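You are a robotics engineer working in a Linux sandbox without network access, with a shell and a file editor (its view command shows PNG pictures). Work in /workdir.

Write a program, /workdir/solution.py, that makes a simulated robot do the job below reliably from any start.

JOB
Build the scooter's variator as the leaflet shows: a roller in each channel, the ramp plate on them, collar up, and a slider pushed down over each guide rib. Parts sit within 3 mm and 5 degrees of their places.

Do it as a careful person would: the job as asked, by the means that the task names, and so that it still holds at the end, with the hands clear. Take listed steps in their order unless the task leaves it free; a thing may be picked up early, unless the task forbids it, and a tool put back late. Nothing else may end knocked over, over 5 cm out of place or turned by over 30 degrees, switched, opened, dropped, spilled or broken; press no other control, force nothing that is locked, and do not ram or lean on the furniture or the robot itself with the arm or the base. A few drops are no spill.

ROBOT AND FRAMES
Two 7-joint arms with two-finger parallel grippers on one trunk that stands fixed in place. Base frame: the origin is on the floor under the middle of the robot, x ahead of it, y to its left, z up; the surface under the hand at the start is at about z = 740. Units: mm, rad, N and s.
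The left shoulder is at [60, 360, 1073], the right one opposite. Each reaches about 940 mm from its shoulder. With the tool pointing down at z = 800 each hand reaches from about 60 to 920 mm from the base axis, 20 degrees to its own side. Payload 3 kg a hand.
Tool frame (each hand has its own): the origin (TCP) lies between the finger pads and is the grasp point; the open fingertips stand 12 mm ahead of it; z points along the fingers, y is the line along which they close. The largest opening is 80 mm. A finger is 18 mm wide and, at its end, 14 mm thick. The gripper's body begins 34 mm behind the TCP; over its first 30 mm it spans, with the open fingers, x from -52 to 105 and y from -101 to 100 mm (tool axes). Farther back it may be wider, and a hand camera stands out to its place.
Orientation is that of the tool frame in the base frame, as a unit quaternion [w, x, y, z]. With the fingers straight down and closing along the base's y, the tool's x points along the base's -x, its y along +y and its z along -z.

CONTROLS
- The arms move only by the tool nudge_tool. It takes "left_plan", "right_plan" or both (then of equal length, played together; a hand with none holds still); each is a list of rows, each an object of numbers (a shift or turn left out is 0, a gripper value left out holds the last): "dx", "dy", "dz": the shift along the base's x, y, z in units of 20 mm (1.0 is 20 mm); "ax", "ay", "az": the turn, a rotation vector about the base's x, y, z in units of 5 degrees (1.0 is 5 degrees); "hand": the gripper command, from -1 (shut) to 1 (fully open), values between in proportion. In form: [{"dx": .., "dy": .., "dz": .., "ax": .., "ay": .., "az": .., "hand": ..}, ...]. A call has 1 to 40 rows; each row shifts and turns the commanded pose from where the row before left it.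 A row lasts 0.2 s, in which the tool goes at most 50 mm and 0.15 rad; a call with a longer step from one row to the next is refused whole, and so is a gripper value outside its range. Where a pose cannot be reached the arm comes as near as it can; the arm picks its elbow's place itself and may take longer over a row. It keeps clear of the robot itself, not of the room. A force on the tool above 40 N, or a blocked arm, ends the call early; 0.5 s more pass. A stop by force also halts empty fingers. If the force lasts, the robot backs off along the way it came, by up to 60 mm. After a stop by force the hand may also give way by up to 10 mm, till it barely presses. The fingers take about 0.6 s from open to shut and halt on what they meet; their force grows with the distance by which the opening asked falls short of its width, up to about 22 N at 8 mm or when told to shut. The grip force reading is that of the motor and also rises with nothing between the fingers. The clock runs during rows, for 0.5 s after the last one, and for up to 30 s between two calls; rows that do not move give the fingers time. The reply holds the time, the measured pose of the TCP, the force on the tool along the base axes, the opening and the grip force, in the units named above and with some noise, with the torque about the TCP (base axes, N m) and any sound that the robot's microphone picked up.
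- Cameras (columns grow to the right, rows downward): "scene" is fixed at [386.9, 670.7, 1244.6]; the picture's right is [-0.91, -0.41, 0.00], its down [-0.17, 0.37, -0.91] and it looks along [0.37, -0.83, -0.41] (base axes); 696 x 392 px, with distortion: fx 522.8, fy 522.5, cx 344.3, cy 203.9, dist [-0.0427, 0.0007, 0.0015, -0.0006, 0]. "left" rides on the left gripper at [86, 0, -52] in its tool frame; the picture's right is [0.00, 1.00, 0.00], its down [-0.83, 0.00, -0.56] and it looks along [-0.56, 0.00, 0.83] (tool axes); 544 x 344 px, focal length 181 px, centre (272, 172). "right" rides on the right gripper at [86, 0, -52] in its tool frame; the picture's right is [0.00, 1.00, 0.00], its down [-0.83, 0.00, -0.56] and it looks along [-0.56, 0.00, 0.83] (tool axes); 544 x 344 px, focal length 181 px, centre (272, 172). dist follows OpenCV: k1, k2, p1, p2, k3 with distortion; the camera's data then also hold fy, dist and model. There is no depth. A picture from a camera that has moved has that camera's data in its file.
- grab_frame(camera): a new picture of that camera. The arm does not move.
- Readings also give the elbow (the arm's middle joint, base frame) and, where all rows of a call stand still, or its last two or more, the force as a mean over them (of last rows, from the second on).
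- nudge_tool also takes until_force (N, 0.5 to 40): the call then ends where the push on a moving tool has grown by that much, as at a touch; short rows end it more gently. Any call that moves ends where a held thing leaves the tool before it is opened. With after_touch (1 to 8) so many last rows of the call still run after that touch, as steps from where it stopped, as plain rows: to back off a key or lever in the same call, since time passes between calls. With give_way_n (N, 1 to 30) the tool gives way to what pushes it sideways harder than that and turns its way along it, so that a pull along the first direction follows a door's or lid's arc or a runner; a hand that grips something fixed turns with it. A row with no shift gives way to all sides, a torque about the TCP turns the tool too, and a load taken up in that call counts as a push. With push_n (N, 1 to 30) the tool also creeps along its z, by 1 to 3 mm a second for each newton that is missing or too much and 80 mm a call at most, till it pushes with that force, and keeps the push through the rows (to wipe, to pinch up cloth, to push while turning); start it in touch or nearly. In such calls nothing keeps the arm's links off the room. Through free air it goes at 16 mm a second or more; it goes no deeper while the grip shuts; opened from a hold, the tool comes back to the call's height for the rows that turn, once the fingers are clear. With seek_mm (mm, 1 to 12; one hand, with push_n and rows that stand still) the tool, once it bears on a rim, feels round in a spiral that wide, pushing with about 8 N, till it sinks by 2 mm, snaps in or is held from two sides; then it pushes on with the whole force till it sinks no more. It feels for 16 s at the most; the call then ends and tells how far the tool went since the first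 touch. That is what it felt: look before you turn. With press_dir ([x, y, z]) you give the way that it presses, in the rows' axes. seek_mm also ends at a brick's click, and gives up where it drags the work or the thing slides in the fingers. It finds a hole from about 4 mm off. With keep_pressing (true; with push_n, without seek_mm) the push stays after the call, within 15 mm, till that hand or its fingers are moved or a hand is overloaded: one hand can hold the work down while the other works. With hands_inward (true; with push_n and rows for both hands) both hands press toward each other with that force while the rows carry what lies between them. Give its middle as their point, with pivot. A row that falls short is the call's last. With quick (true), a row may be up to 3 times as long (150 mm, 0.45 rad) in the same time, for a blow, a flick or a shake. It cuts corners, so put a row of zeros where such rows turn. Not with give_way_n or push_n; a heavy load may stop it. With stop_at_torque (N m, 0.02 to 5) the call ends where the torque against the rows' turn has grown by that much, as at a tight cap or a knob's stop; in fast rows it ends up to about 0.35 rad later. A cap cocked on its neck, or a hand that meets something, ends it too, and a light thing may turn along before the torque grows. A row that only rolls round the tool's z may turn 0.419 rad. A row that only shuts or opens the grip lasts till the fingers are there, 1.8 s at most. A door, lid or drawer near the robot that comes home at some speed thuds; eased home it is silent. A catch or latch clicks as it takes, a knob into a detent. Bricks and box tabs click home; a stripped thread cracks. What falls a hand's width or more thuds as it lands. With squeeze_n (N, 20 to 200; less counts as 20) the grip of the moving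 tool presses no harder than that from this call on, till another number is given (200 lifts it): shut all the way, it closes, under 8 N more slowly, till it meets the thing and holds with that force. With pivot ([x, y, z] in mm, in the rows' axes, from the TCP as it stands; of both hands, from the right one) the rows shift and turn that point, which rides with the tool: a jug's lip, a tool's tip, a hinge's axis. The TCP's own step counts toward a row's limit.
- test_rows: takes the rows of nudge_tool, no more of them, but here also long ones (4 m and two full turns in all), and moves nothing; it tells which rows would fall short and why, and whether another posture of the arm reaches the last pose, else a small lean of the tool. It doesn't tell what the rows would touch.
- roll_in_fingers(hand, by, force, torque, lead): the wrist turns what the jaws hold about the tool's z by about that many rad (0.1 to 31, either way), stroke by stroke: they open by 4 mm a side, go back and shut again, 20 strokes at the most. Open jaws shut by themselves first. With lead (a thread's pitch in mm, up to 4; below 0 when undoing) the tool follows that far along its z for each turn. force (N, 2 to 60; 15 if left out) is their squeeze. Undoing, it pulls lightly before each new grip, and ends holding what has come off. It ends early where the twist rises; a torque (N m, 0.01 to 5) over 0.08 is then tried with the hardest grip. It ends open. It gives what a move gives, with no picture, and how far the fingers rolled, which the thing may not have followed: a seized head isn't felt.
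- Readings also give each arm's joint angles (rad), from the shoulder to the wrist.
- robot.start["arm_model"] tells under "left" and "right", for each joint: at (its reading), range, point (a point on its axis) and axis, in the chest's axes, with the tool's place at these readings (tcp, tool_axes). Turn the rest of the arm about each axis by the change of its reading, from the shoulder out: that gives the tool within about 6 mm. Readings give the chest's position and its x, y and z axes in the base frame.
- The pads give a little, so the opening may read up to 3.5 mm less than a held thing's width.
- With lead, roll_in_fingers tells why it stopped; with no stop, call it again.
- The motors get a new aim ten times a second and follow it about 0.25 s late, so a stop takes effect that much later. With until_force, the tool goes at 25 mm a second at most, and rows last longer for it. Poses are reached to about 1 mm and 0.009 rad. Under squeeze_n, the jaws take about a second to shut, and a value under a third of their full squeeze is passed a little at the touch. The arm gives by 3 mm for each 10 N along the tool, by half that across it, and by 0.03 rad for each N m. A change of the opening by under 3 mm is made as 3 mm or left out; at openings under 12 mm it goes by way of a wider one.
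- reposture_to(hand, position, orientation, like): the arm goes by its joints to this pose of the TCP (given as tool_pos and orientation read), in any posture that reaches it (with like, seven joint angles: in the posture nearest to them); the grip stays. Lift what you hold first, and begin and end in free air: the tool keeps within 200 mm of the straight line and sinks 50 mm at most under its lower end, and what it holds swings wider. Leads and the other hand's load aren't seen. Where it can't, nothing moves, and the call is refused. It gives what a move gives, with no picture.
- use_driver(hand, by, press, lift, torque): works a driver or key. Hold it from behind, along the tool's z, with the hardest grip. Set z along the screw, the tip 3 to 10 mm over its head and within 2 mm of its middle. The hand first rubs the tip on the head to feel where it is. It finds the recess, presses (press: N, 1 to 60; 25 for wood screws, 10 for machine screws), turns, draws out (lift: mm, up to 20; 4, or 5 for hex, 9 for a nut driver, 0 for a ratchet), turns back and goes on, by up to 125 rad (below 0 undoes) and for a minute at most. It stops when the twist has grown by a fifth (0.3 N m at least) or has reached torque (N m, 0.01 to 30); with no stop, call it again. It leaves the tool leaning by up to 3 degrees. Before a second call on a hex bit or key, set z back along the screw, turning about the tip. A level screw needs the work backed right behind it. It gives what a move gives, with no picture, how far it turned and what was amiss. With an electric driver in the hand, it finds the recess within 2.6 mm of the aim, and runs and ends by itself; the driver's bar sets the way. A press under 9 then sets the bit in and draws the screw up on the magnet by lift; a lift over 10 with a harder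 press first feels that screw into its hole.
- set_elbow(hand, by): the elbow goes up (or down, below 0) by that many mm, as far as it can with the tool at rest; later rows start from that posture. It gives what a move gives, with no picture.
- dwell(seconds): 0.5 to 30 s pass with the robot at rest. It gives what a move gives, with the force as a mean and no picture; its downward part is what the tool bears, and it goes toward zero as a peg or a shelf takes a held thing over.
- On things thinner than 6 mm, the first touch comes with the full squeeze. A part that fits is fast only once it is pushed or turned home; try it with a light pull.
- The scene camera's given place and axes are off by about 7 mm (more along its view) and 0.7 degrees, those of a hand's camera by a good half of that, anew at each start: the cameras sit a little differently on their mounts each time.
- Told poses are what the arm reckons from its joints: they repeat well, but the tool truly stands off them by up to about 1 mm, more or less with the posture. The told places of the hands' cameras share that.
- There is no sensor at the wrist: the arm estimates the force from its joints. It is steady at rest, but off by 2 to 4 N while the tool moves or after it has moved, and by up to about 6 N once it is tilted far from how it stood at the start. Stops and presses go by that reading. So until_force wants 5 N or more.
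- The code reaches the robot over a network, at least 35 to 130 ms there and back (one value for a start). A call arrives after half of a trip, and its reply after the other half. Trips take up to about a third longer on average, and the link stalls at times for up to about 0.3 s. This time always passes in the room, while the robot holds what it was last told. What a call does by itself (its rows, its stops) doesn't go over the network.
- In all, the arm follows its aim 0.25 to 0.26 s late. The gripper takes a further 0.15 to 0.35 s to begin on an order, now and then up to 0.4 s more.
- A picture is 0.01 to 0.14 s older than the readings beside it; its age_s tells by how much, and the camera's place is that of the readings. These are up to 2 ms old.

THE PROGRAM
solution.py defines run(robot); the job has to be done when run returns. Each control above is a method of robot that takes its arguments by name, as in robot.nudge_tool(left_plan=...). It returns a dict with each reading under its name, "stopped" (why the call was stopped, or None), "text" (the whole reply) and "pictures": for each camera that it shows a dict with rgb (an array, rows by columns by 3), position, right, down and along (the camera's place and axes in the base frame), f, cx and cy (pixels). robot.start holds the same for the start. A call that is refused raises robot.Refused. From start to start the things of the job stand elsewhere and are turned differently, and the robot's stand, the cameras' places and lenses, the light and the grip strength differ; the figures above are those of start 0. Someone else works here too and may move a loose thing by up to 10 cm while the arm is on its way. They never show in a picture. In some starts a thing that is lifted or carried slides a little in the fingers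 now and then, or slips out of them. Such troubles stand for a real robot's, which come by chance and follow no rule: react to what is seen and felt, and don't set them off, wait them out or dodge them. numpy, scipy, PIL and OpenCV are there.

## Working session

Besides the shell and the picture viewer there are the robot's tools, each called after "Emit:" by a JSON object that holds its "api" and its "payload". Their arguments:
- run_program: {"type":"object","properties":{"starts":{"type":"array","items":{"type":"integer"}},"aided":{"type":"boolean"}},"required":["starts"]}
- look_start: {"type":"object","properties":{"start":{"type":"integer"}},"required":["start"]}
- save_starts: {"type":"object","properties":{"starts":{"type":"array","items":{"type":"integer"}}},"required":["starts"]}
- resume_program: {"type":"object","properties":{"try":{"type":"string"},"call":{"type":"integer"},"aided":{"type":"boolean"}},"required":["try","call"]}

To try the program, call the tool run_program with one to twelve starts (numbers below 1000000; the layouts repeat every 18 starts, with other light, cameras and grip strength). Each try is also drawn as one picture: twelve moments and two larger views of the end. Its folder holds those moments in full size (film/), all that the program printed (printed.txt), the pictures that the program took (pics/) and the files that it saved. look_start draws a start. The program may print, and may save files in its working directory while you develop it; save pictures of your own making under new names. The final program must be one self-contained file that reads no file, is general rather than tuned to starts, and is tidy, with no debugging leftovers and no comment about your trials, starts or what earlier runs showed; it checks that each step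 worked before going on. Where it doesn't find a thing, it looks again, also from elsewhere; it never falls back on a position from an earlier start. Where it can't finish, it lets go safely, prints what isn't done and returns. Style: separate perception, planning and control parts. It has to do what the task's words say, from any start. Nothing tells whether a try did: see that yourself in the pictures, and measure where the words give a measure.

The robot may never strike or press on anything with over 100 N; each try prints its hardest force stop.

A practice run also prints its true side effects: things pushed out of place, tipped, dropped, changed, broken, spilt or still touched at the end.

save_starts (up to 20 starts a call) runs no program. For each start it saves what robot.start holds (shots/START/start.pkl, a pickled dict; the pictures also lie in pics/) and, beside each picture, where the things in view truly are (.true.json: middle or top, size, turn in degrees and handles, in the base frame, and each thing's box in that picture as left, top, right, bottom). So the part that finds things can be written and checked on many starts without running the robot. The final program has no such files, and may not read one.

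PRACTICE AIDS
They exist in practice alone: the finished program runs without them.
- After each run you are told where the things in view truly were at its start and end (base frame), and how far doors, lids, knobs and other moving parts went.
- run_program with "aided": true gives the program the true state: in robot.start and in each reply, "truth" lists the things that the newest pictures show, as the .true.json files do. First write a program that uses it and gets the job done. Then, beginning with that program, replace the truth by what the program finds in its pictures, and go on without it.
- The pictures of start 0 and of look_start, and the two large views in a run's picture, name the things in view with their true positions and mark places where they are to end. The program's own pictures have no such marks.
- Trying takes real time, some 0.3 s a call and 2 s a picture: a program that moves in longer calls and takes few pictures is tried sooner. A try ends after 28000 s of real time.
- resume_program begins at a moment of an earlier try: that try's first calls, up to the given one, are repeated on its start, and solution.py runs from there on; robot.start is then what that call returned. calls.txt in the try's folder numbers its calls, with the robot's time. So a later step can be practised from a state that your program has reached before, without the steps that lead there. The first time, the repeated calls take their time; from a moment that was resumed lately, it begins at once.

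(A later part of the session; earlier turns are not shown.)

```bash
cd /workdir && cat src/40_scene* src/50_planning*
```

```text
# --------------------------------------------------------------------------------------
# Perception: the work place and the parts in it
# --------------------------------------------------------------------------------------

SHAPES = {"roller": ROLLER, "plate": PLATE, "slider": SLIDER}
SEATS = {"roller": ROLLER_SEATS, "plate": [shift(z=PLATE_SEAT)], "slider": SLIDER_SEATS}
RESTS = {"roller": ROLLER_RESTS + [shift(z=CRADLE_HEIGHT)], "slider": SLIDER_RESTS,
         "plate": [shift(z=PLATE_STAND_HEIGHT), np.eye(4)]}
YAWS = {"roller": range(0, 180, 15), "plate": range(0, 120, 8), "slider": range(0, 360, 10)}
TUMBLES = {"roller": [turn("x", angle) for angle in (0, 25, 50, 90)], "slider": SLIDER_RESTS,
           "plate": [np.eye(4)] + [turn("z", angle) @ turn("x", 12) @ turn("z", -angle) for angle in range(0, 360, 60)]}
# How a part shows from afar: its colour, the height and size of the patch, and the vote that it gets at least.
LOOKS = {"plate": (is_gold, 13, 80, 0.3), "roller": (is_green, 12, 12, 0.35), "slider": (is_slate, 9, 14, 0.2)}
# Points on the upper side of a seated part, where its colour shows.
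MARKS = {"roller": box_corners((-3, 0, 3), (-4, 0, 4), [8.6]), "plate": ring_points(25, PLATE_THICKNESS),
         "slider": box_corners((-4, -2), (-6, -3, 0, 3, 6), [8.5])}
SEAT_PLAY = {"roller": (0.5, 0.5, 0.3, 2, FIXED, 2), "plate": (1, 1, 2, 3, 3, 3), "slider": (1, 1, 2, 3, 3, 3)}
LEAST_SUPPORT = 0.3
LEAFLET_WIDTH, LEAFLET_DEPTH, LEAFLET_HEIGHT = 420.0, 180.0, 270.0


def block(corners, at=np.eye(4)):
    """A thing of which only the bulk matters."""
    shape = Shape(10.0)
    shape.add_solid(corners)
    return shape, at


def find_board(views):
    """The board's pose; its y points away from the robot."""
    level = BENCH_HEIGHT + BOARD_THICKNESS
    overview = Overview(views, None, (780, 0), (330, 560))
    wood = cv2.morphologyEx(np.uint8(overview.vote(is_wood, level) > 0.5), cv2.MORPH_OPEN, disc(4))
    for patch in overview.patches(wood)[:3]:
        centre, size, angle = cv2.minAreaRect(np.float32(patch))
        if np.abs(np.sort(size) - sorted(BOARD_SIZE)).max() < 40:
            yaw = wrapped(angle + 90 * (size[0] > size[1]), 180) - 90
            fit = fit_shape(BOARD, shift(*centre, level) @ turn("z", yaw), views,
                            (6, 6, 3, FIXED, FIXED, 2), (7, 5, 3, 2, 2))
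            if fit.support > LEAST_SUPPORT:
                return fit.pose
    raise Setback("the board is not in sight")


def find_bench(overview, board):
    """The bench, and walls that keep the hand from whatever stands beside it."""
    top = overview.vote(lambda layer: is_bench(layer) + is_wood(layer), board[2, 3] - BOARD_THICKNESS) > 0.5
    places = overview.patches(cv2.morphologyEx(np.uint8(top), cv2.MORPH_OPEN, disc(8)))[0]
    x, y, _ = apply(inverse(board), np.c_[places, np.zeros(len(places))]).T
    front, left, right = y.min() - 4, x.min() - 4, x.max() + 4
    return [block(box_corners((left, right), (front, 800), (-60, -BOARD_THICKNESS)), board),
            *(block(box_corners(xs, (front + 150, 800), (-60, 300)), board)
              for xs in ((left - 400, left - 100), (right + 100, right + 400)))]


def find_leaflet(overview, board):
    """The leaflet's stand, as a ramp that rises from its lower edge."""
    level = board[2, 3] - BOARD_THICKNESS
    behind = (overview.places - board[:2, 3]) @ board[:2, 1] > BOARD_SIZE[1] / 2
    white = (overview.vote(is_white, level, [(BOARD, board)]) > 0.6) & behind
    patches = [patch for patch in overview.patches(cv2.morphologyEx(np.uint8(white), cv2.MORPH_OPEN, disc(2)))
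               if len(patch) > 300]
    if not patches:
        return []
    hull = cv2.approxPolyDP(cv2.convexHull(np.float32(np.vstack(patches))), 3, True)[:, 0]
    start, end = max(zip(hull, np.roll(hull, -1, 0)), key=lambda edge: edge[0][1] - edge[1][1])
    length = apart(start, end)
    half = max(length, 2 * LEAFLET_WIDTH - length) / 2 + 10
    at = shift(*(start + end) / 2, level) @ turn("z", np.degrees(np.arctan2(*(end - start)[::-1])))
    return [block(np.vstack([box_corners((-half, half), (-4, 300), [0]),
                             box_corners((-half, half), (LEAFLET_DEPTH - 4, 300), [LEAFLET_HEIGHT])]), at)]


def find_pulley(overview, board):
    for place, _ in overview.peaks(overview.vote(is_grey, board[2, 3] + 45), 2 * RIM_OUTSIDE, 0.5):
        if on_board(board, place, 0):
            guesses = [shift(*place, board[2, 3]) @ turn("z", yaw) for yaw in range(0, 120, 8)]
            fit = search_shape(PULLEY, guesses, overview.views, 8, (3, 3, 2, FIXED, FIXED, 5), finalists=5)[0]
            if fit.support > LEAST_SUPPORT:
                return fit.pose
    raise Setback("the pulley is not in sight")


def on_board(board, places, margin):
    """Whether these places lie on the board, widened by the margin."""
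    local = (np.asarray(places)[..., :2] - board[:2, 3]) @ board[:2, :2]
    return np.all(np.abs(local) < np.array(BOARD_SIZE) / 2 + margin, -1)


def clearest_views(views, place, things, count=3):
    """The nearest views that show what is at this place past these things."""
    around = place + ring_points(6, 0, 8)
    return sorted(views, key=lambda view: np.linalg.norm(view.eye - place)
                  + 1000 * view.hidden(around, things).mean())[:count]


def locate(kind, place, views, board, things, reach=5.0):
    """The best fit of a part that rests, in any of its ways, on the board or the bench near that place."""
    floors = [board[2, 3]] * bool(on_board(board, place, 8))
    floors += [board[2, 3] - BOARD_THICKNESS] * (not on_board(board, place, -2))
    blockers = [(shape, pose) for shape, pose in things if apart(pose[:3, 3], place) < 150] + [(BOARD, board)]
    guesses = [shift(*place[:2], floor) @ turn("z", yaw) @ rest
               for floor in floors for rest in RESTS[kind] for yaw in YAWS[kind]]
    views = clearest_views(views, np.append(place[:2], floors[0] + 16), blockers)
    return search_shape(SHAPES[kind], guesses, views, reach, (2, 2, 0.5, FIXED, FIXED, 6), blockers,
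                        finalists=16 if kind == "slider" else 8)[0]


def locate_fallen(kind, place, views, terrain, things, more_guesses=()):
    """The best fit of a part that has fallen onto other things near that place, and lies there any way up."""
    guesses = np.array([shift(*(place[:2] + offset[:2])) @ turn("z", yaw) @ tumble for tumble in TUMBLES[kind]
                        for yaw in range(0, 120 if kind == "plate" else 360, 15)
                        for offset in box_corners((-3, 0, 3), (-3, 0, 3), [0])])
    guesses[:, 2, 3] -= terrain.room_under(guesses, skin_points(np.vstack(SHAPES[kind].corners), 2), 0)
    blockers = [(shape, pose) for shape, pose in things if apart(pose[:3, 3], place) < 100]
    return search_shape(SHAPES[kind], [*guesses, *more_guesses], views, 1.6, (2, 2, 2, 10, 10, 10), blockers, 24)[0]


@dataclass(eq=False)
class Part:
    kind: str
    pose: np.ndarray
    exact: bool = False     # whether it has been seen from close by where it now lies

    @property
    def middle(self):
        return apply(self.pose, (0, 0, COLLAR_TOP / 2 if self.kind == "plate" else 0))


class Scene:
    """What is where: the furniture, the pulley with what is seated in it, and the loose parts."""

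    def __init__(self, views):
        self.board = find_board(views)
        overview = Overview(views, self.board, self.board[:2, 3], (300, 560))
        self.pulley = find_pulley(overview, self.board)
        self.board[2, 3] = (self.board[2, 3] + self.pulley[2, 3]) / 2
        room = find_bench(overview, self.board) + find_leaflet(overview, self.board)
        heights = Terrain(room).height(overview.places, 8)
        self.open_places = (heights < self.board[2, 3]) * cv2.erode(np.uint8(heights > 0), disc(16))
        self.ground = Terrain(room + [(BOARD, self.board)])
        self.stands, self.loose, self.seated = [], [], {}

    def free_seats(self, kind):
        return [number for number in range(len(SEATS[kind])) if (kind, number) not in self.seated]

    def parts(self, kind):
        return [part for part in self.loose if part.kind == kind]

    def in_pulley(self, part):
        return apart(part.middle, self.pulley[:3, 3]) < RIM_OUTSIDE and part.middle[2] > self.pulley[2, 3] + CHANNEL_FLOOR

    def missing(self, kind):
        return len(self.free_seats(kind)) - len(self.parts(kind))

    def assembly(self):
        return [(PULLEY, self.pulley)] + [(SHAPES[kind], self.pulley @ pose) for (kind, _), pose in self.seated.items()]

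    def things(self, without=None):
        return self.assembly() + self.stands + [(SHAPES[part.kind], part.pose)
                                                for part in self.loose if part is not without]

    def terrain(self, without=None):
        return Terrain(self.things(without), self.ground)

    def free_cradles(self):
        return [pose for shape, pose in self.stands if shape is CRADLE
                and all(apart(pose[:3, 3], part.pose[:3, 3]) > 20 for part in self.loose)]

    def note_stand(self, part):
        """A roller or the plate that lies above the board shows where its stand is."""
        place, height = part.pose[:3, 3], part.pose[2, 3] - self.board[2, 3]
        if part.kind == "roller" and abs(height - CRADLE_HEIGHT) < 2:
            stand = CRADLE, part.pose
        elif part.kind == "plate" and abs(height - PLATE_STAND_HEIGHT) < 3:
            stand = block(np.vstack([ring_points(26, 0), ring_points(26, -PLATE_STAND_HEIGHT)]), part.pose)
        else:
            return
        self.stands = [other for other in self.stands if apart(other[1][:3, 3], place) > 15] + [stand]

    def find_loose(self, views):
        """Finds anew the parts that lie on the board and the bench."""
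        overview = Overview(views, self.board, self.board[:2, 3], (300, 560))
        level, known, self.loose = self.board[2, 3], [part for part in self.loose if part.exact], []
        beside = self.open_places * (np.linalg.norm(overview.places - self.pulley[:2, 3], axis=-1) > RIM_INSIDE)
        for kind, (judge, height, size, least) in LOOKS.items():
            wanted = len(self.free_seats(kind))
            if not wanted:
                continue
            screens = self.assembly() + [(SHAPES[part.kind], part.pose) for part in self.loose]
            votes = np.maximum(overview.vote(judge, level + height, screens) * on_board(self.board, overview.places, 6),
                               overview.vote(judge, level + height - BOARD_THICKNESS, screens + [(BOARD, self.board)]))
            fits = [locate(kind, place, views, self.board, screens, max(5, size / 10))
                    for place, _ in overview.peaks(votes * beside, size, least)[:wanted + 3]]
            for fit in sorted(fits, key=lambda fit: -fit.merit):
                if fit.support > LEAST_SUPPORT and len(self.parts(kind)) < wanted and all(
                        apart(fit.pose[:3, 3], part.pose[:3, 3]) > 10 for part in self.loose):
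                    same = [part for part in known if part.kind == kind and apart(part.pose[:3, 3], fit.pose[:3, 3]) < 4]
                    self.loose.append(same[0] if same else Part(kind, fit.pose))
                    self.note_stand(self.loose[-1])

    def find_fallen(self, kind, views):
        """Finds parts that lie in the pulley but not in a seat."""
        judge, _, size, least = LOOKS[kind]
        overview = Overview(views, self.board, self.pulley[:2, 3], (50 + size,) * 2)
        votes = overview.vote(judge, self.pulley[2, 3] + SEATS[kind][0][2, 3] + 8, self.assembly()[1:])
        votes *= np.linalg.norm(overview.places - self.pulley[:2, 3], axis=-1) < (99 if kind == "plate" else RIM_INSIDE - 2)
        fits = []
        for place, _ in overview.peaks(votes, size, 2 * least)[:self.missing(kind) + 3]:
            unseated = [shift(z=z) @ self.pulley @ SEATS[kind][number] for number in self.free_seats(kind)
                        for z in range(3, 16, 2) if apart((self.pulley @ SEATS[kind][number])[:3, 3], place) < 12]
            fits.append(locate_fallen(kind, place, views, self.terrain(), self.things(), unseated))
        for fit in sorted(fits, key=lambda fit: -fit.merit):
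            if fit.support > 1.4 * LEAST_SUPPORT and self.missing(kind) and all(
                    np.linalg.norm((fit.pose - pose)[:3, 3]) > 10 for _, pose in self.things()):
                self.loose.append(Part(kind, fit.pose, exact=True))

    def shown_closely(self, part, views):
        around = part.middle + ring_points(10, 0, 8)
        return all(np.linalg.norm(view.eye - part.pose[:3, 3]) < 135 and not view.hidden(around, self.things(part)).any()
                   for view in views)

    def refine(self, part, views):
        """Fits a part anew in close views, and tells whether it is still there."""
        fit = locate(part.kind, part.pose[:3, 3], views, self.board, self.things(part), 6.0)
        if fit.support > LEAST_SUPPORT:
            part.pose, part.exact = fit.pose, True
            self.note_stand(part)
        return fit.support > LEAST_SUPPORT

    def confirm(self, part, view):
        """Fits a part anew in a last view before it is taken, and tells whether it can still be there."""
        shape, others = SHAPES[part.kind], self.things(part)
        if seen_edges(view, shape, part.pose, others)[3].sum() < 0.6 * seen_edges(view, shape, part.pose)[3].sum() + 1:
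            return True
        fit = fit_shape(shape, part.pose, [view], (3, 3, 0.3, FIXED, FIXED, 4), (5, 4, 3, 2, 1.5, 1.5), others)
        part.pose = fit.pose
        return fit.support > LEAST_SUPPORT

    def refit_pulley(self, views, load=()):
        """Fits the pulley anew, since it can turn on its post, and tells whether that worked."""
        def fit_turned(angle):
            return fit_shape(PULLEY, self.pulley @ turn("z", angle), views, (2, 2, 1.5, FIXED, FIXED, 3),
                             (5, 4, 3, 2, 1.5, 1.5), self.things()[1:] + list(load))

        fit = fit_turned(0)
        if fit.support < 0.55:
            turned = max(map(fit_turned, range(-56, 61, 8)), key=lambda other: other.support)
            fit = turned if turned.support > fit.support + 0.05 else fit
        if fit.support > LEAST_SUPPORT:
            self.pulley = fit.pose
        return fit.support > LEAST_SUPPORT

    def colour_share(self, judge, marks, views, blockers):
        """How much of a colour the views show at these points."""
        votes = [judge(sample(tones(view, self.board), view.project(marks)[None]))[0, ~view.hidden(marks, blockers)]
                 for view in views]
        return np.concatenate(votes).sum() / max(sum(map(len, votes)), len(marks) / 2)

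    def fit_in_seat(self, kind, number, views):
        """The fit of a part in this seat, and the share of that place that shows the part's colour."""
        seat = self.pulley @ SEATS[kind][number]
        others = [(PULLEY, self.pulley)] + [(SHAPES[key[0]], self.pulley @ pose) for key, pose in self.seated.items()
                                            if key != (kind, number)]
        fit = fit_shape(SHAPES[kind], seat, views, SEAT_PLAY[kind], blockers=others, frame=seat)
        return fit, self.colour_share(LOOKS[kind][0], apply(fit.pose, MARKS[kind]), views, others)

    def check_seat(self, kind, number, views):
        """Notes and tells whether a part sits well in this seat."""
        fit, colour = self.fit_in_seat(kind, number, views)
        seat = self.pulley @ SEATS[kind][number]
        if (fit.support > 0.42 and colour > 0.4 and np.linalg.norm((fit.pose - seat)[:3, 3]) < 2.5
                and np.degrees(np.linalg.norm(rotation_between(seat, fit.pose))) < 5):
            self.seated[kind, number] = SEATS[kind][number]
        else:
            self.seated.pop((kind, number), None)
        return (kind, number) in self.seated

    def check_seats(self, views):
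        """Checks the seats that can be seen: the plate hides the rollers under it, even where it lies askew."""
        if self.check_seat("plate", 0, views):
            for number in range(len(SLIDER_SEATS)):
                self.check_seat("slider", number, views)
            return
        for number, seat in enumerate(ROLLER_SEATS):
            if self.colour_share(is_gold, apply(self.pulley @ seat, MARKS["roller"]), views, [(PULLEY, self.pulley)]) < 0.2:
                self.check_seat("roller", number, views)


# --------------------------------------------------------------------------------------
# Planning: reach and clearance
# --------------------------------------------------------------------------------------

SHOULDERS = {"left": np.array([60.0, 360, 1073]), "right": np.array([60.0, -360, 1073])}
TWIST_MIDDLE, TWIST_RANGE = {"left": -45.0, "right": 45.0}, 152.0
FLANGE_BACK, WRIST_OFFSET, WRIST_REACH, REACH_MARGIN = 207.0, 88.0, 719.4, 8.0
FINGERTIP, FINGER_PLAY, WIDEST = 12.0, 6.0, 80


def tool_pose(position, roll, lean=0.0):
    """Roll is the heading that the camera looks toward; a lean above 0 lowers the camera's side."""
    return shift(*position) @ turn("z", roll) @ turn("y", -lean) @ np.diag([-1.0, 1, -1, 1])


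def lean_of(tools):
    return np.degrees(np.arctan2(-tools[..., 2, 0], -tools[..., 2, 2]))


def flange_of(tools):
    return tools[..., :3, 3] - FLANGE_BACK * tools[..., :3, 2]


def heading_to(side, points):
    ahead = points - SHOULDERS[side]
    return np.degrees(np.arctan2(ahead[..., 1], ahead[..., 0]))


def twist_of(side, tools):
    """How far the last joint is from the middle of its range."""
    roll = np.degrees(np.arctan2(-tools[..., 0, 1], tools[..., 1, 1]))
    return wrapped(roll - heading_to(side, flange_of(tools)) - TWIST_MIDDLE[side])


def spare_reach(side, tools):
    ahead = flange_of(tools) - SHOULDERS[side]
    depth = np.sum(ahead * tools[..., :3, 2], -1)
    across = np.linalg.norm(ahead - depth[..., None] * tools[..., :3, 2], axis=-1)
    return WRIST_REACH - np.hypot(depth, across - WRIST_OFFSET)


def posture_cost(side, tools):
    """How awkward these tool poses are for an arm; infinite where it cannot take them."""
    spare, twist = spare_reach(side, tools), np.abs(twist_of(side, tools))
    cost = np.maximum(0, 30 - spare) / 30 + np.maximum(0, twist - 120) / 30
    return np.where((spare > REACH_MARGIN) & (twist < TWIST_RANGE), cost, np.inf)


def skin_points(corners, spacing):
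    """Points spread over the hull of these corners."""
    points = []
    for a, b, c in corners[ConvexHull(corners).simplices]:
        count = int(2 * np.linalg.norm([b - a, c - a, c - b], axis=1).max() / spacing) + 1
        u, v = np.nonzero(np.add.outer(np.arange(count + 1), np.arange(count + 1)) <= count)
        points.append(a + np.outer(u / count, b - a) + np.outer(v / count, c - a))
    points = np.vstack([corners, *points])
    return points[np.unique(np.round(points / spacing), axis=0, return_index=True)[1]]


def hand_body_points():
    """The palm with its cable box, the camera with its bracket, and the wrist, in the tool frame."""
    solids = ([box_corners((-17, 17), (-93, 93), [-34]), box_corners((-20, 20), (-102, 102), (-44, -100)),
               ring_points(33, -80)],
              [box_corners((-52, -20), (-16, 16), (-45, -80))],
              [box_corners((77, 90), (-16, 16), [-47]), box_corners((60, 105), (-16, 16), (-61, -80))],
              [box_corners([20], (-8, 8), (-82, -96)), box_corners([64], (-8, 8), (-65, -79))],
              [ring_points(50, -100), ring_points(62, -150), ring_points(62, -200)])
    return np.vstack([skin_points(np.vstack(solid), spacing) for solid, spacing in zip(solids, (7, 6, 7, 7, 30))])


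@functools.lru_cache(None)
def finger_points(narrowest, widest):
    """What the fingers sweep between two openings: their tips, and the rest of them."""
    inner, outer = narrowest / 2, widest / 2
    tip = skin_points(np.vstack([box_corners((-8.8, 8.8), (inner, outer + 14.6), (-6, 9.5)),
                                 box_corners((-6, 6), (inner, outer + 14.6), [FINGERTIP])]), 2.0)
    rest = skin_points(np.vstack([box_corners((-9, 9), (inner + 8, outer + 15.5), [-6]),
                                  box_corners((-10.5, 10.5), (inner + 11, outer + 25.5), (-23, -34))]), 5.0)
    return tuple(np.vstack([points, points * [1, -1, 1]]) for points in (tip, rest))


HAND_BODY = hand_body_points()


class Terrain:
    """The height of everything that stands about, on a grid of 1 mm."""

    CORNER, CELLS = np.array([250.0, -800.0]), (1000, 1600)

    def __init__(self, things, beneath=None):
        self.heights = np.zeros(self.CELLS, np.float32) if beneath is None else beneath.heights.copy()
        self.widened = {}
        for shape, pose in things:
            for corners, planes in zip(shape.corners, shape.planes):
                self._stamp(apply(pose, corners), planes @ inverse(pose))

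    def _stamp(self, corners, planes):
        low = np.clip(np.floor(corners[:, :2].min(0) - self.CORNER), 0, self.CELLS).astype(int)
        high = np.clip(np.ceil(corners[:, :2].max(0) - self.CORNER) + 1, 0, self.CELLS).astype(int)
        x, y = np.ix_(*(np.arange(a, b) + c for a, b, c in zip(low, high, self.CORNER)))
        top = np.full((x.size, y.size), corners[:, 2].max())
        bottom = np.full(top.shape, corners[:, 2].min())
        for a, b, c, d in planes:
            level = (0.3 * np.hypot(a, b) - d - a * x - b * y) / (c if abs(c) > 1e-6 else 1e-6)
            if c > -1e-6:
                top = np.minimum(top, level)
            else:
                bottom = np.maximum(bottom, level)
        patch = self.heights[low[0]:high[0], low[1]:high[1]]
        np.maximum(patch, np.where(top >= bottom, top, 0), out=patch)

    def height(self, points, radius=0):
        """The greatest height within that radius of each point."""
        if radius not in self.widened:
            disc = cv2.getStructuringElement(cv2.MORPH_ELLIPSE, (2 * radius + 1,) * 2)
            self.widened[radius] = cv2.dilate(self.heights, disc)
        i, j = (np.clip(np.rint(points[..., k] - self.CORNER[k]), 0, self.CELLS[k] - 1).astype(int)
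                for k in (0, 1))
        return self.widened[radius][i, j]

    def room_under(self, poses, points, radius):
        """How far these points, placed at each of the poses, are above the terrain."""
        rooms = [np.zeros(0)]
        for first in range(0, len(poses), 200):
            some = poses[first:first + 200]
            places = points @ np.swapaxes(some[:, :3, :3], 1, 2) + some[:, None, :3, 3]
            rooms.append((places[..., 2] - self.height(places, radius)).min(1))
        return np.concatenate(rooms)

    def room_for_hand(self, tools, narrowest, widest, radius=1, least=0.0):
        """How far the hand could go down from each pose, with that much room beside the fingertips.

        Answers below the least are only rough.
        """
        tips, fingers = finger_points(round(narrowest), round(widest))
        room = self.room_under(tools, HAND_BODY, radius + 5) - 3
        for points, more in ((fingers, 2), (tips, 0)):
            open_ones = room > least
            room[open_ones] = np.minimum(room[open_ones], self.room_under(tools[open_ones], points, radius + more))
        return room


class HollowTerrain(Terrain):
    """The terrain as it is for what comes in from the side, and so may pass under the pulley's eaves."""

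    def __init__(self, things, beneath, pulley):
        super().__init__(things, beneath)
        self.foot = pulley[:3, 3]
        self.floor = Terrain([(PEDESTAL, pulley)] + [(shape, pose) for shape, pose in things
                                                     if pose[2, 3] < self.foot[2] + EAVES_HEIGHT and shape is not PULLEY],
                             beneath)

    def height(self, points, radius=0):
        x, y, z = np.moveaxis(points - self.foot, -1, 0)
        under = z + radius + 1 < EAVES_HEIGHT - EAVES_SLOPE * np.maximum(PULLEY_RADIUS - np.hypot(x, y), 0)
        return np.where(under, self.floor.height(points, radius), super().height(points, radius))


def crossing(side, start, end):
    """Tool poses from start to end that keep the wrist in reach and its last joint in range."""
    ends = np.array([start, end])
    flanges, twists, leans = flange_of(ends), twist_of(side, ends), lean_of(ends)
    count = int(max(np.linalg.norm(flanges[1] - flanges[0]) / 30, apart(start[:3, 3], end[:3, 3]) / 30,
                    abs(twists[1] - twists[0]) / 7, abs(leans[1] - leans[0]) / 7)) + 1
    poses = []
    for share in np.linspace(0, 1, count + 1)[1:-1]:
        mix = np.array([1 - share, share])
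        flange = mix @ flanges
        pose = tool_pose(flange, heading_to(side, flange) + TWIST_MIDDLE[side] + mix @ twists, mix @ leans)
        pose = pose @ shift(z=FLANGE_BACK)
        pose[2, 3] = mix @ ends[:, 2, 3]
        poses.append(pose)
    return np.array([start, *poses, end])


def plan_path(side, start, end, terrain, gaps, load=None, margin=10.0):
    """The poses from start to end, in one arch that is no higher than the hand and the points of its load need."""
    poses = crossing(side, start, end)
    if load is not None:
        poses[1:-1, 2, 3] = min(start[2, 3], end[2, 3])
    dense = np.array([[moved_to(near, (a + share * (b - a))[:3, 3])
                       for share, near in ((0, a), (0.33, a), (0.67, b), (1, b))] for a, b in zip(poses, poses[1:])])
    dense = dense.reshape(-1, 4, 4)
    room = terrain.room_for_hand(dense, min(gaps), max(gaps), radius=8, least=-np.inf)
    if load is not None:
        room = np.minimum(room, terrain.room_under(dense, load, 8))
    needs = np.where(room < margin, dense[:, 2, 3] + margin - room, 0).reshape(-1, 4).max(1)
    needs = np.maximum(np.r_[needs, 0], np.r_[0, needs])
    arch = np.minimum(np.maximum.accumulate(needs), np.maximum.accumulate(needs[::-1])[::-1])
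    poses[:, 2, 3] = np.maximum(poses[:, 2, 3], arch)
    return poses


def load_points(kind, held):
    """Points on a held part, in the tool frame."""
    return apply(held, skin_points(np.vstack(SHAPES[kind].corners), 8))


def camera_pose(eye, roll, lean):
    """The tool's pose that puts the camera there."""
    return tool_pose(eye, roll, lean) @ shift(*-NOMINAL_MOUNT[:3, 3])


def plan_looks(target, terrain, things, starts, gap, baseline=70.0):
    """An arm and two tool poses, side by side, from which its camera sees the target closely.

    starts holds the pose of each arm. Where no look is possible, there are no poses.
    """
    tools, costs = [], []
    for roll, lean, slant, distance in itertools.product(range(0, 360, 20), (24, 12, 0, -15, -30), (-10, 5, 22, 40, 58),
                                                         (85, 105, 135, 175)):
        if 2 <= slant - lean <= 48:
            eye = apply(shift(*target) @ turn("z", roll) @ turn("y", -slant), distance * UP)
            tools.append([camera_pose(eye, roll, lean) @ shift(y=s * baseline / 2) for s in (-1, 1)])
            costs.append(distance / 30 + abs(lean) / 40 + abs(slant - 28) / 40)
    tools = np.array(tools)
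    room = terrain.room_for_hand(tools.reshape(-1, 4, 4), gap, gap, radius=6).reshape(-1, 2).min(1)
    options = []
    for side, start in starts.items():
        detour = (np.abs(twist_of(side, tools[:, 0]) - twist_of(side, start)) / 200
                  + np.linalg.norm(tools[:, 0, :3, 3] - start[:3, 3], axis=1) / 400)
        totals = np.where(room > 8, costs, np.inf) + posture_cost(side, tools).sum(1) + detour
        options += [(total, side, pair) for total, pair in zip(totals, tools) if np.isfinite(total)]
    around, best = target + ring_points(9, -3, 6), (np.inf, None, [])
    screens = [(shape, inverse(pose)) for shape, pose in things if apart(pose[:3, 3], target) < 150]
    for total, side, pair in sorted(options, key=lambda option: option[0]):
        if total >= best[0]:
            break
        for eye in (pair @ NOMINAL_MOUNT)[:, :3, 3]:
            total += 4 * np.any([shape.blocks(apply(back, around), apply(back, eye)) for shape, back in screens], 0).mean()
        if total < best[0]:
            best = total, side, sorted(pair, key=lambda tool: apart(tool[:3, 3], starts[side][:3, 3]))
    return best[1:]


def plan_top_view(side, start, eye, terrain, gap):
    """The pose nearest to the start that holds the camera at the eye, looking down."""
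    tools = np.array([camera_pose(eye, roll, lean) for roll in range(0, 360, 15) for lean in (-15, -25, -35)])
    costs = posture_cost(side, tools) + np.abs(twist_of(side, tools) - twist_of(side, start)) / 100
    costs[terrain.room_for_hand(tools, gap, gap, radius=6) < 8] = np.inf
    if not np.isfinite(costs.min()):
        raise Setback("there is no place to look from")
    return tools[costs.argmin()]
```

```bash
cd /workdir && cat src/55_routes* src/70_control*
```

```text
# --------------------------------------------------------------------------------------
# Planning: grasps, and the routes that take a part to its seat
# --------------------------------------------------------------------------------------

def pad_cover(tool, face):
    """The area of a face, given as points of 1 mm2 each, that lies under the pad."""
    x, _, z = apply(inverse(tool), face).T
    return np.sum((np.abs(x) < 8.5) & (z < FINGERTIP - 0.3) & (z > -6) & (np.abs(x) + z < 17.7))


def face_points(half_width, half_height, round_off=False):
    x, z = np.meshgrid(np.arange(0.5 - half_width, half_width), np.arange(0.5 - half_height, half_height))
    points = np.stack([x, 0 * x, z], -1).reshape(-1, 3)
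    return points[np.hypot(x, z).ravel() < half_width] if round_off else points


def grasps_across(width, frame, face, angles, depths, offsets=(0,)):
    """Grasps that close along the y of frame, turned about it; face is what the pads press on, in that frame."""
    for angle, depth, offset in itertools.product(angles, depths, offsets):
        tool = turn("y", angle) @ tool_pose((offset, 0, FINGERTIP - depth), 0)
        cover = pad_cover(tool, face)
        if cover >= min(38, 0.7 * len(face)):
            for end in (0, 180):
                yield frame @ tool @ turn("z", end), width, 150 / cover + abs(offset) / 10


class Grasps:
    """The ways to hold a part: the tool's poses in its frame, the widths, and how poor each hold is."""

    def __init__(self, likenesses, seating, *others):
        self.likenesses = np.array(likenesses)      # the turns that leave the part looking the same
        seating = list(seating)
        self.tools, self.widths, self.costs = map(np.array, zip(*itertools.chain(seating, *others)))
        self.seating = np.arange(len(self.tools)) < len(seating)


AROUND = np.arange(0, 360, 7.5)
GRASPS = {
    "roller": Grasps([turn("z", end) @ turn("y", angle) for end in (0, 180) for angle in range(0, 360, 5)],
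                     grasps_across(ROLLER_LENGTH, np.eye(4), face_points(8.5, 8.5, round_off=True), [0],
                                   (-4, -3, -2, -1, 0, 1), (0, -3.5, 3.5, -5, 5, -6.5, 6.5)),
                     grasps_across(2 * ROLLER_RADIUS, turn("z", 90), face_points(7, 3), AROUND, (3, 6))),
    "plate": Grasps([turn("z", angle) for angle in (0, 120, 240)],
                    (grasp for heading in range(0, 180, 15) for grasp in grasps_across(
                        2 * COLLAR_RADIUS, shift(z=9.5) @ turn("z", heading), face_points(5, 5),
                        np.arange(-24, 25, 6), (1, 3.5)))),
    "slider": Grasps([np.eye(4)],
                     grasps_across(17, shift(z=4.25), face_points(6, 4), AROUND, (0.5, 2, 3.2, 5.5, 8), (0, -4, 4)),
                     grasps_across(12, shift(z=4.25) @ turn("z", 90), face_points(8.5, 4), AROUND, (0.5, 3, 5.5, 8)),
                     grasps_across(17, shift(1.7) @ turn("x", 90), face_points(4, 4), AROUND, (3, 5), (0, -4.5, 4.5)))}

# Where the fingers may leave a part, in the frame of its seat, and at what cost: a roller falls the last bit.
RELEASES = {"roller": [(shift(1.2, 0, 6), 0), (shift(1.2, 0, 7), 0.6), (shift(1.2, 0, 8.2), 2)],
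            "plate": [(np.eye(4), 0)], "slider": [(shift(z=0.5), 0)]}
ROOM_TO_REST = {"roller": 32, "plate": 52, "slider": 32}
LEG_COST, EASY_LEG, LEAST_ROOM = 3.0, 14.0, 0.8
BITES, MOST_TRIED = (-2, 1, 3, 5, 8, 12), 40000


def crowding(tools, width, terrain):
    """How tight it is for the hand at these poses; infinite where it does not fit."""
    room = terrain.room_for_hand(tools, width, width + FINGER_PLAY)
    costs = np.where(room > LEAST_ROOM, np.maximum(0, 2 - room) / 2, np.inf)
    free = np.isfinite(costs)
    costs[free] += terrain.room_for_hand(tools[free], width, width + FINGER_PLAY, 3) < LEAST_ROOM
    return costs


class Access:
    """What each grasp of a part at one pose costs each arm."""

    def __init__(self, kind, pose, terrain, seat=None, extra=0.0):
        grasps = GRASPS[kind]
        self.pose, self.seat = pose, seat
        tools = (pose @ grasps.likenesses)[:, None] @ grasps.tools
        lean = np.abs(lean_of(tools))
        level = (np.abs(tools[..., 2, 1]) < 0.1) & (lean < 53) & (grasps.seating | (seat is None))
        costs = np.full((len(SIDES),) + level.shape, np.inf)
        costs[:, level] = [posture_cost(side, tools[level]) for side in SIDES]
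        for width in np.unique(grasps.widths):
            chosen = np.isfinite(costs.min(0)) & (grasps.widths == width)
            costs[:, chosen] += crowding(tools[chosen], width, terrain)
        costs += extra + lean / 30 + (lean / 25) ** 2
        self.costs, self.turns = costs.min(1), grasps.likenesses[costs.argmin(1)]


@dataclass
class Leg:
    """One carry: which arm takes the part how, and where it puts it."""
    part: Part
    side: str
    width: float
    turn: np.ndarray        # the likeness of the part, where it lies, that the grasp refers to
    grasp: np.ndarray       # the tool in the frame of that likeness
    target: np.ndarray      # the pose of that likeness when it is let go
    seat: int               # the number of the seat, or None for a stop on the way
    cost: float
    aside: float = 0.0      # how far the open hand stands off the part, along the closing line
    way_out: tuple = (0.0, 0.0, 0.0)    # the level move from the picking pose to where the hand can rise

    @property
    def opening(self):
        return min(WIDEST, self.width + FINGER_PLAY + 2 * abs(self.aside))

    @property
    def picking_pose(self):
        return self.part.pose @ self.turn @ self.grasp @ shift(y=self.aside)


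def cheapest_leg(part, source, targets, onward=0.0):
    """The best carry to one of the targets, after each of which the onward cost is still to pay."""
    grasps = GRASPS[part.kind]
    totals = np.array([target.costs for target in targets]) + np.reshape(onward, (-1, 1, 1)) + source.costs + grasps.costs
    number, side, grasp = np.unravel_index(totals.argmin(), totals.shape)
    target = targets[number]
    return Leg(part, SIDES[side], grasps.widths[grasp], source.turns[side, grasp], grasps.tools[grasp],
               target.pose @ target.turns[side, grasp], target.seat, totals.min() + LEG_COST)


def free_spots(scene, terrain, room, inset=22):
    """Places this far in from the board's near edge that have this much room around them."""
    spots = apply(scene.board, box_corners(np.linspace(-240, 240, 13), [inset - BOARD_SIZE[1] / 2], [0]))
    return sorted(spots[terrain.height(spots, room) < scene.board[2, 3] + 1], key=lambda spot: abs(spot[1]))


def stopping_poses(part, scene, terrain):
    """Where a part can be set down to be taken anew, and at what cost: near the board's edge, or on a cradle."""
    spots = free_spots(scene, terrain, ROOM_TO_REST[part.kind])[:4]
    if part.kind == "roller":
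        return [(pose, 0) for pose in scene.free_cradles()] + [
            (shift(*spot) @ turn("z", yaw) @ ROLLER_RESTS[0], 3) for spot in spots for yaw in range(0, 180, 30)]
    rests = SLIDER_RESTS[:5] if part.kind == "slider" else [np.eye(4)]
    return [(shift(*spot) @ turn("z", yaw) @ rest, 0) for spot in spots for rest in rests for yaw in range(0, 360, 30)]


def relayed_leg(part, source, seats, scene):
    """The first carry of the best route that sets the part down on the way, up to three times."""
    terrain = scene.terrain(part)
    stops = [Access(part.kind, pose, terrain, None, extra) for pose, extra in stopping_poses(part, scene, terrain)]
    if not stops:
        return None
    table, finish = np.array([stop.costs for stop in stops]), np.min([seat.costs for seat in seats], 0)
    for _ in range(3):
        onward = (table + finish + GRASPS[part.kind].costs).min((1, 2)) + LEG_COST
        finish = np.minimum(finish, (table + onward[:, None, None]).min(0))
    return cheapest_leg(part, source, stops, onward)


def nips(part):
    """Tool poses from all sides, aslant too, whose fingertips just reach the part; and its widths there."""
    solids = SHAPES[part.kind].corners[:1 if part.kind == "plate" else None]
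    bulk = np.vstack([skin_points(apply(part.pose, corners), 3) for corners in solids])
    angles = box_corners(range(0, 360, 3), np.arange(-48, 49, 1.5), range(-12, 13, 3))
    tools = np.tile(np.eye(4), (len(angles), 1, 1))
    tools[:, :3, :3] = Rotation.from_euler("ZYX", angles, degrees=True).as_matrix() * [-1, 1, -1]
    a, b = (bulk[(tools[:, :3, :3] @ [0, 4.5 * s, 1] @ bulk.T).argmin(1), None] @ tools[:, :3, :3] for s in (-1, 1))
    across = tools[:, :3, 1] @ bulk.T
    origins = np.c_[(a + b)[..., 0] / 2, (across.min(1) + across.max(1)) / 2, np.maximum(a, b)[..., 2] - FINGERTIP]
    tools[:, :3, 3] = np.einsum("nij,nj->ni", tools[:, :3, :3], origins)
    shifts = [(np.abs(a - b)[:, 0, 0] / 2 + abs(x) < 6.5, shift(x)) for x in (-5, -2.5, 0, 2.5, 5)]
    return (np.concatenate([tools[fits] @ offset for fits, offset in shifts]),
            np.concatenate([np.ptp(across, axis=1)[fits] for fits, _ in shifts]))


def way_out(leg, scene, hollow, solid):
    """The shortest level move, across the closing line, that frees hand and part from under the pulley's eaves."""
    tool, lift = leg.picking_pose, shift(z=3)
    way = unit(np.cross(tool[:3, 1], UP))
    way *= np.copysign(1, way @ (tool - scene.pulley)[:3, 3])
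    poses = np.array([shift(*(length * way)) @ tool for length in range(0, 61, 6)])
    hand = np.vstack([HAND_BODY, *finger_points(round(leg.opening), round(leg.opening))])
    load = load_points(leg.part.kind, inverse(leg.grasp))
    passable = (hollow.room_under(poses, hand, 0) > -0.5) & (hollow.room_under(lift @ poses, load, 0) > 0)
    passable[0] = True
    free = solid.room_under(lift @ poses, np.vstack([hand, load]), 0) > -(3 * scene.in_pulley(leg.part))
    ends = np.nonzero(free & np.logical_and.accumulate(passable))[0]
    return None if not len(ends) else way * (6 * ends[0] + 4 * (ends[0] > 0))


def tight_holds(part, scene):
    """The best holds, with scant margins, on a part that none of the usual grasps reaches.

    Where only one finger gets near, the hand stands aside and sweeps the part in as it shuts. The bite
    is how far the fingertips pass the part's widest points; a poor one may only upset the part.
    """
    whole, rest = (HollowTerrain(scene.things(without), scene.ground, scene.pulley) for without in (None, part))
    solid = scene.terrain(part)
    centred, widths = nips(part)
    off_centre = np.abs(np.sum((part.middle - centred[:, :3, 3]) * centred[:, :3, 0], 1))
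    flaws = (widths / 6 + off_centre / 6 + 5 * np.abs(centred[:, 2, 1]) + np.abs(lean_of(centred)) / 40
             + np.random.uniform(0, 0.6, len(centred)))
    for opening, way in itertools.product((round(widths.min()) + 12, 46, 62, WIDEST), (-1, 1)):
        asides = way * (opening - FINGER_PLAY + 1 - widths) / 2
        fingers, swept = np.vstack(finger_points(opening, opening)), finger_points(round(widths.min()), opening)[0]
        tried = np.random.permutation(np.nonzero(way * asides > 0)[0])
        for bite in BITES:
            tools = centred[tried]
            tools[:, :3, 3] += asides[tried, None] * tools[:, :3, 1] + bite * tools[:, :3, 2]
            spares = np.array([np.where(np.abs(twist_of(side, tools)) < TWIST_RANGE, spare_reach(side, tools), 0)
                               for side in SIDES])
            margins = spares.max(0, initial=0)
            margins[np.nonzero(margins > 1)[0][MOST_TRIED:]] = 0
            for terrain, points, radius, grace in ((rest, HAND_BODY[::25], 2, 0), (whole, fingers[::25], 0, 1.5),
                                                   (rest, HAND_BODY[::5], 2, 0), (whole, fingers[::4], 0, 1.5),
                                                   (rest, swept[::9], 1, 2)):
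                left = margins > 1
                margins[left] = np.minimum(margins[left], terrain.room_under(tools[left], points, radius) + grace)
            costs = np.maximum(0, 5 - margins) + 8 * np.exp(-bite / 4) + np.abs(asides[tried]) / 20 + flaws[tried]
            for i in np.nonzero(margins > 1)[0][np.argsort(costs[margins > 1])[:8]]:
                leg = Leg(part, SIDES[spares[:, i].argmax()], widths[tried[i]], np.eye(4),
                          inverse(part.pose) @ centred[tried[i]] @ shift(z=bite), None, None, costs[i], asides[tried[i]])
                leg.way_out = way_out(leg, scene, rest, solid)
                if leg.way_out is not None and spare_reach(leg.side, shift(*leg.way_out) @ tools[i]) > 1:
                    yield leg
            tried = tried[margins > 1]


def first_fetching_leg(parts, scene):
    """A carry that takes one of these parts out of a tight spot and sets it down in the open."""
    for part in parts:
        terrain = scene.terrain(part)
        depth = part.pose[2, 3] - apply(part.pose, np.vstack(SHAPES[part.kind].corners))[:, 2].min()
        places = [place for inset in (75, 50, 22) for place in free_spots(scene, terrain, ROOM_TO_REST[part.kind], inset)]
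        for leg in sorted(tight_holds(part, scene), key=lambda leg: leg.cost):
            for place in places:
                leg.target = moved_to(part.pose, place + depth * UP)
                tools = (leg.target @ leg.grasp)[None]
                if (np.isfinite(posture_cost(leg.side, tools))
                        and terrain.room_for_hand(tools, leg.width, leg.width + FINGER_PLAY, 2) > 0):
                    return leg
    raise Setback(f"there is no way to take hold of the {parts[0].kind}")


def seat_accesses(kind, number, scene, terrain):
    return [Access(kind, scene.pulley @ SEATS[kind][number] @ release, terrain, number, extra)
            for release, extra in RELEASES[kind]]


def cost_if_last(leg, source, scene):
    """What that carry would cost with all the other seats filled."""
    kind = leg.part.kind
    others = [(SHAPES[kind], scene.pulley @ seat) for number, seat in enumerate(SEATS[kind]) if number != leg.seat]
    return cheapest_leg(leg.part, source, seat_accesses(kind, leg.seat, scene, Terrain(others, scene.terrain()))).cost


def plan_leg(kind, scene):
    """The next carry. Parts and seats are paired off, and the pair that can least wait goes first."""
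    fallen = sorted(filter(scene.in_pulley, scene.loose), key=lambda part: -part.middle[2])
    if fallen:
        return first_fetching_leg(fallen, scene)
    parts, terrain = scene.parts(kind), scene.terrain()
    sources = [Access(kind, part.pose, scene.terrain(part)) for part in parts]
    seats = [seat_accesses(kind, number, scene, terrain) for number in scene.free_seats(kind)]
    direct = [[cheapest_leg(part, source, seat) for seat in seats] for part, source in zip(parts, sources)]
    pairs = zip(*linear_sum_assignment([[min(leg.cost, 2 * EASY_LEG) for leg in legs] for legs in direct]))
    easy = [(direct[i][j], sources[i]) for i, j in pairs if direct[i][j].cost < EASY_LEG]
    if easy:
        return max(easy, key=lambda pair: (cost_if_last(*pair, scene), pair[0].cost))[0]
    for part, source, own in zip(parts, sources, direct):
        best = min(filter(None, own + [relayed_leg(part, source, sum(seats, []), scene)]), key=lambda leg: leg.cost)
        if np.isfinite(best.cost):
            return best
    return first_fetching_leg(parts, scene)


# --------------------------------------------------------------------------------------
# Control
# --------------------------------------------------------------------------------------

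ROW_KEYS, MOST_ROWS, ROW_TURN = ("dx", "dy", "dz", "ax", "ay", "az"), 40, 0.14
EMPTY_STEP, LOADED_STEP, LEAST_GAP = 35.0, 20.0, 4.0


@dataclass
class Load:
    kind: str
    held: np.ndarray        # its pose in the tool frame
    home: np.ndarray        # a pose in which it can be set down


class Arm:
    """One arm with its gripper and its camera."""

    def __init__(self, robot, side):
        self.robot, self.side, self.readings = robot, side, robot.start
        self.aim, self.mount, self.load = self.pose, NOMINAL_MOUNT, None

    @property
    def pose(self):
        w, x, y, z = self.readings[f"{self.side}_orientation"]
        pose = shift(*self.readings[f"{self.side}_tool_pos"])
        pose[:3, :3] = Rotation.from_quat([x, y, z, w]).as_matrix()
        return pose

    @property
    def gap(self):
        return self.readings[f"{self.side}_finger_gap"]

    def rows_through(self, poses, step):
        """Rows that lead through these poses and halt at the last, which becomes the aim."""
        rows = []
        for pose in poses:
            slide, spin = pose[:3, 3] - self.aim[:3, 3], rotation_between(self.aim, pose)
            count = int(max(np.linalg.norm(slide) / step, np.linalg.norm(spin) / ROW_TURN)) + 1
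            rows += [dict(zip(ROW_KEYS, np.r_[slide / 20, np.degrees(spin) / 5] / count)) for _ in range(count)]
            self.aim = pose
        return rows + [{}]

    def play(self, rows, **options):
        """Plays the rows, and tells why they were stopped if they were."""
        for first in range(0, len(rows), MOST_ROWS):
            try:
                self.readings = self.robot.nudge_tool(**{f"{self.side}_plan": rows[first:first + MOST_ROWS]}, **options)
            except self.robot.Refused as refusal:
                self.aim = self.pose
                raise Setback(f"the {self.side} arm refused: {refusal}") from None
            stopped = self.readings["stopped"]
            if self.load and (self.gap < LEAST_GAP or "left the tool" in str(stopped)):
                self.aim, lost, self.load = self.pose, self.load, None
                raise Setback(f"the {lost.kind} slipped out of the fingers")
            if stopped:
                self.aim = self.pose
                return stopped
        return None

    def move(self, *poses, step=6.0, **options):
        return self.play(self.rows_through(poses, step), **options)

    def follow(self, path, goal, gap=None):
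        """Goes up to the path, sets the opening, goes along the path, and comes down gently to the goal."""
        self.aim = self.pose
        rows = self.rows_through(path[:1], 20.0)
        if gap is not None and abs(gap - self.gap) > 2:
            rows += [{"hand": float(gap / 40 - 1)}, {}]
        stopped = self.play(rows + self.rows_through(path[1:], LOADED_STEP if self.load else EMPTY_STEP))
        for _ in range(2):
            if not stopped and not self.is_at(goal, 2.0):
                self.aim = self.pose
                stopped = self.move(goal, until_force=10)
        self.aim = self.pose
        if stopped or not self.is_at(goal, 3.0):
            raise Setback(f"the {self.side} arm did not get there ({stopped or 'out of reach'})")

    def is_at(self, goal, tolerance):
        return (np.linalg.norm((self.pose - goal)[:3, 3]) < tolerance
                and np.linalg.norm(rotation_between(self.pose, goal)) < tolerance / 100)

    def rise(self, height, step=6.0, **options):
        return self.move(shift(z=height) @ self.aim, step=step, **options)

    def settle_at(self, goal, tolerance):
        """Comes to the goal, and hunts about it till it is that exact along the closing line."""
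        bias = np.zeros(3)
        for wander in (0, 0, 0.6, -0.6, 0.3, -0.9, 0.9, -0.3):
            stopped = self.move(shift(*(bias + wander * unit(goal[:3, 0] * [1, 1, 0]))) @ goal, until_force=8)
            if stopped or not self.is_at(goal, 4.0):
                raise Setback(f"the {self.side} hand was held up ({stopped or 'out of reach'})")
            miss = (goal - self.pose)[:3, 3]
            if abs(miss @ goal[:3, 1]) <= tolerance and np.linalg.norm(miss) < 1.3:
                break
            bias = np.clip(bias + 0.6 * miss, -2, 2)
        self.aim = shift(*-miss) @ goal

    def shut(self):
        self.play([{"hand": -1.0}, {}, {}])

    def release(self):
        """Opens the fingers by just enough to free what they hold."""
        self.load = None
        self.play([{"hand": min((self.gap + FINGER_PLAY + 0.5) / 40 - 1, 1.0)}, {}, {}])

    def look(self):
        self.readings = self.robot.dwell(seconds=0.5)
        picture = self.robot.grab_frame(camera=self.side)["pictures"][self.side]
        axes = np.eye(4)
        axes[:3, :3] = Rotation.from_matrix(np.transpose([picture[k] for k in ("right", "down", "along")])).as_matrix()
        return View(picture, moved_to(axes @ inverse(NOMINAL_MOUNT), self.pose[:3, 3]), self.gap, self.mount,
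                    self.side)
```

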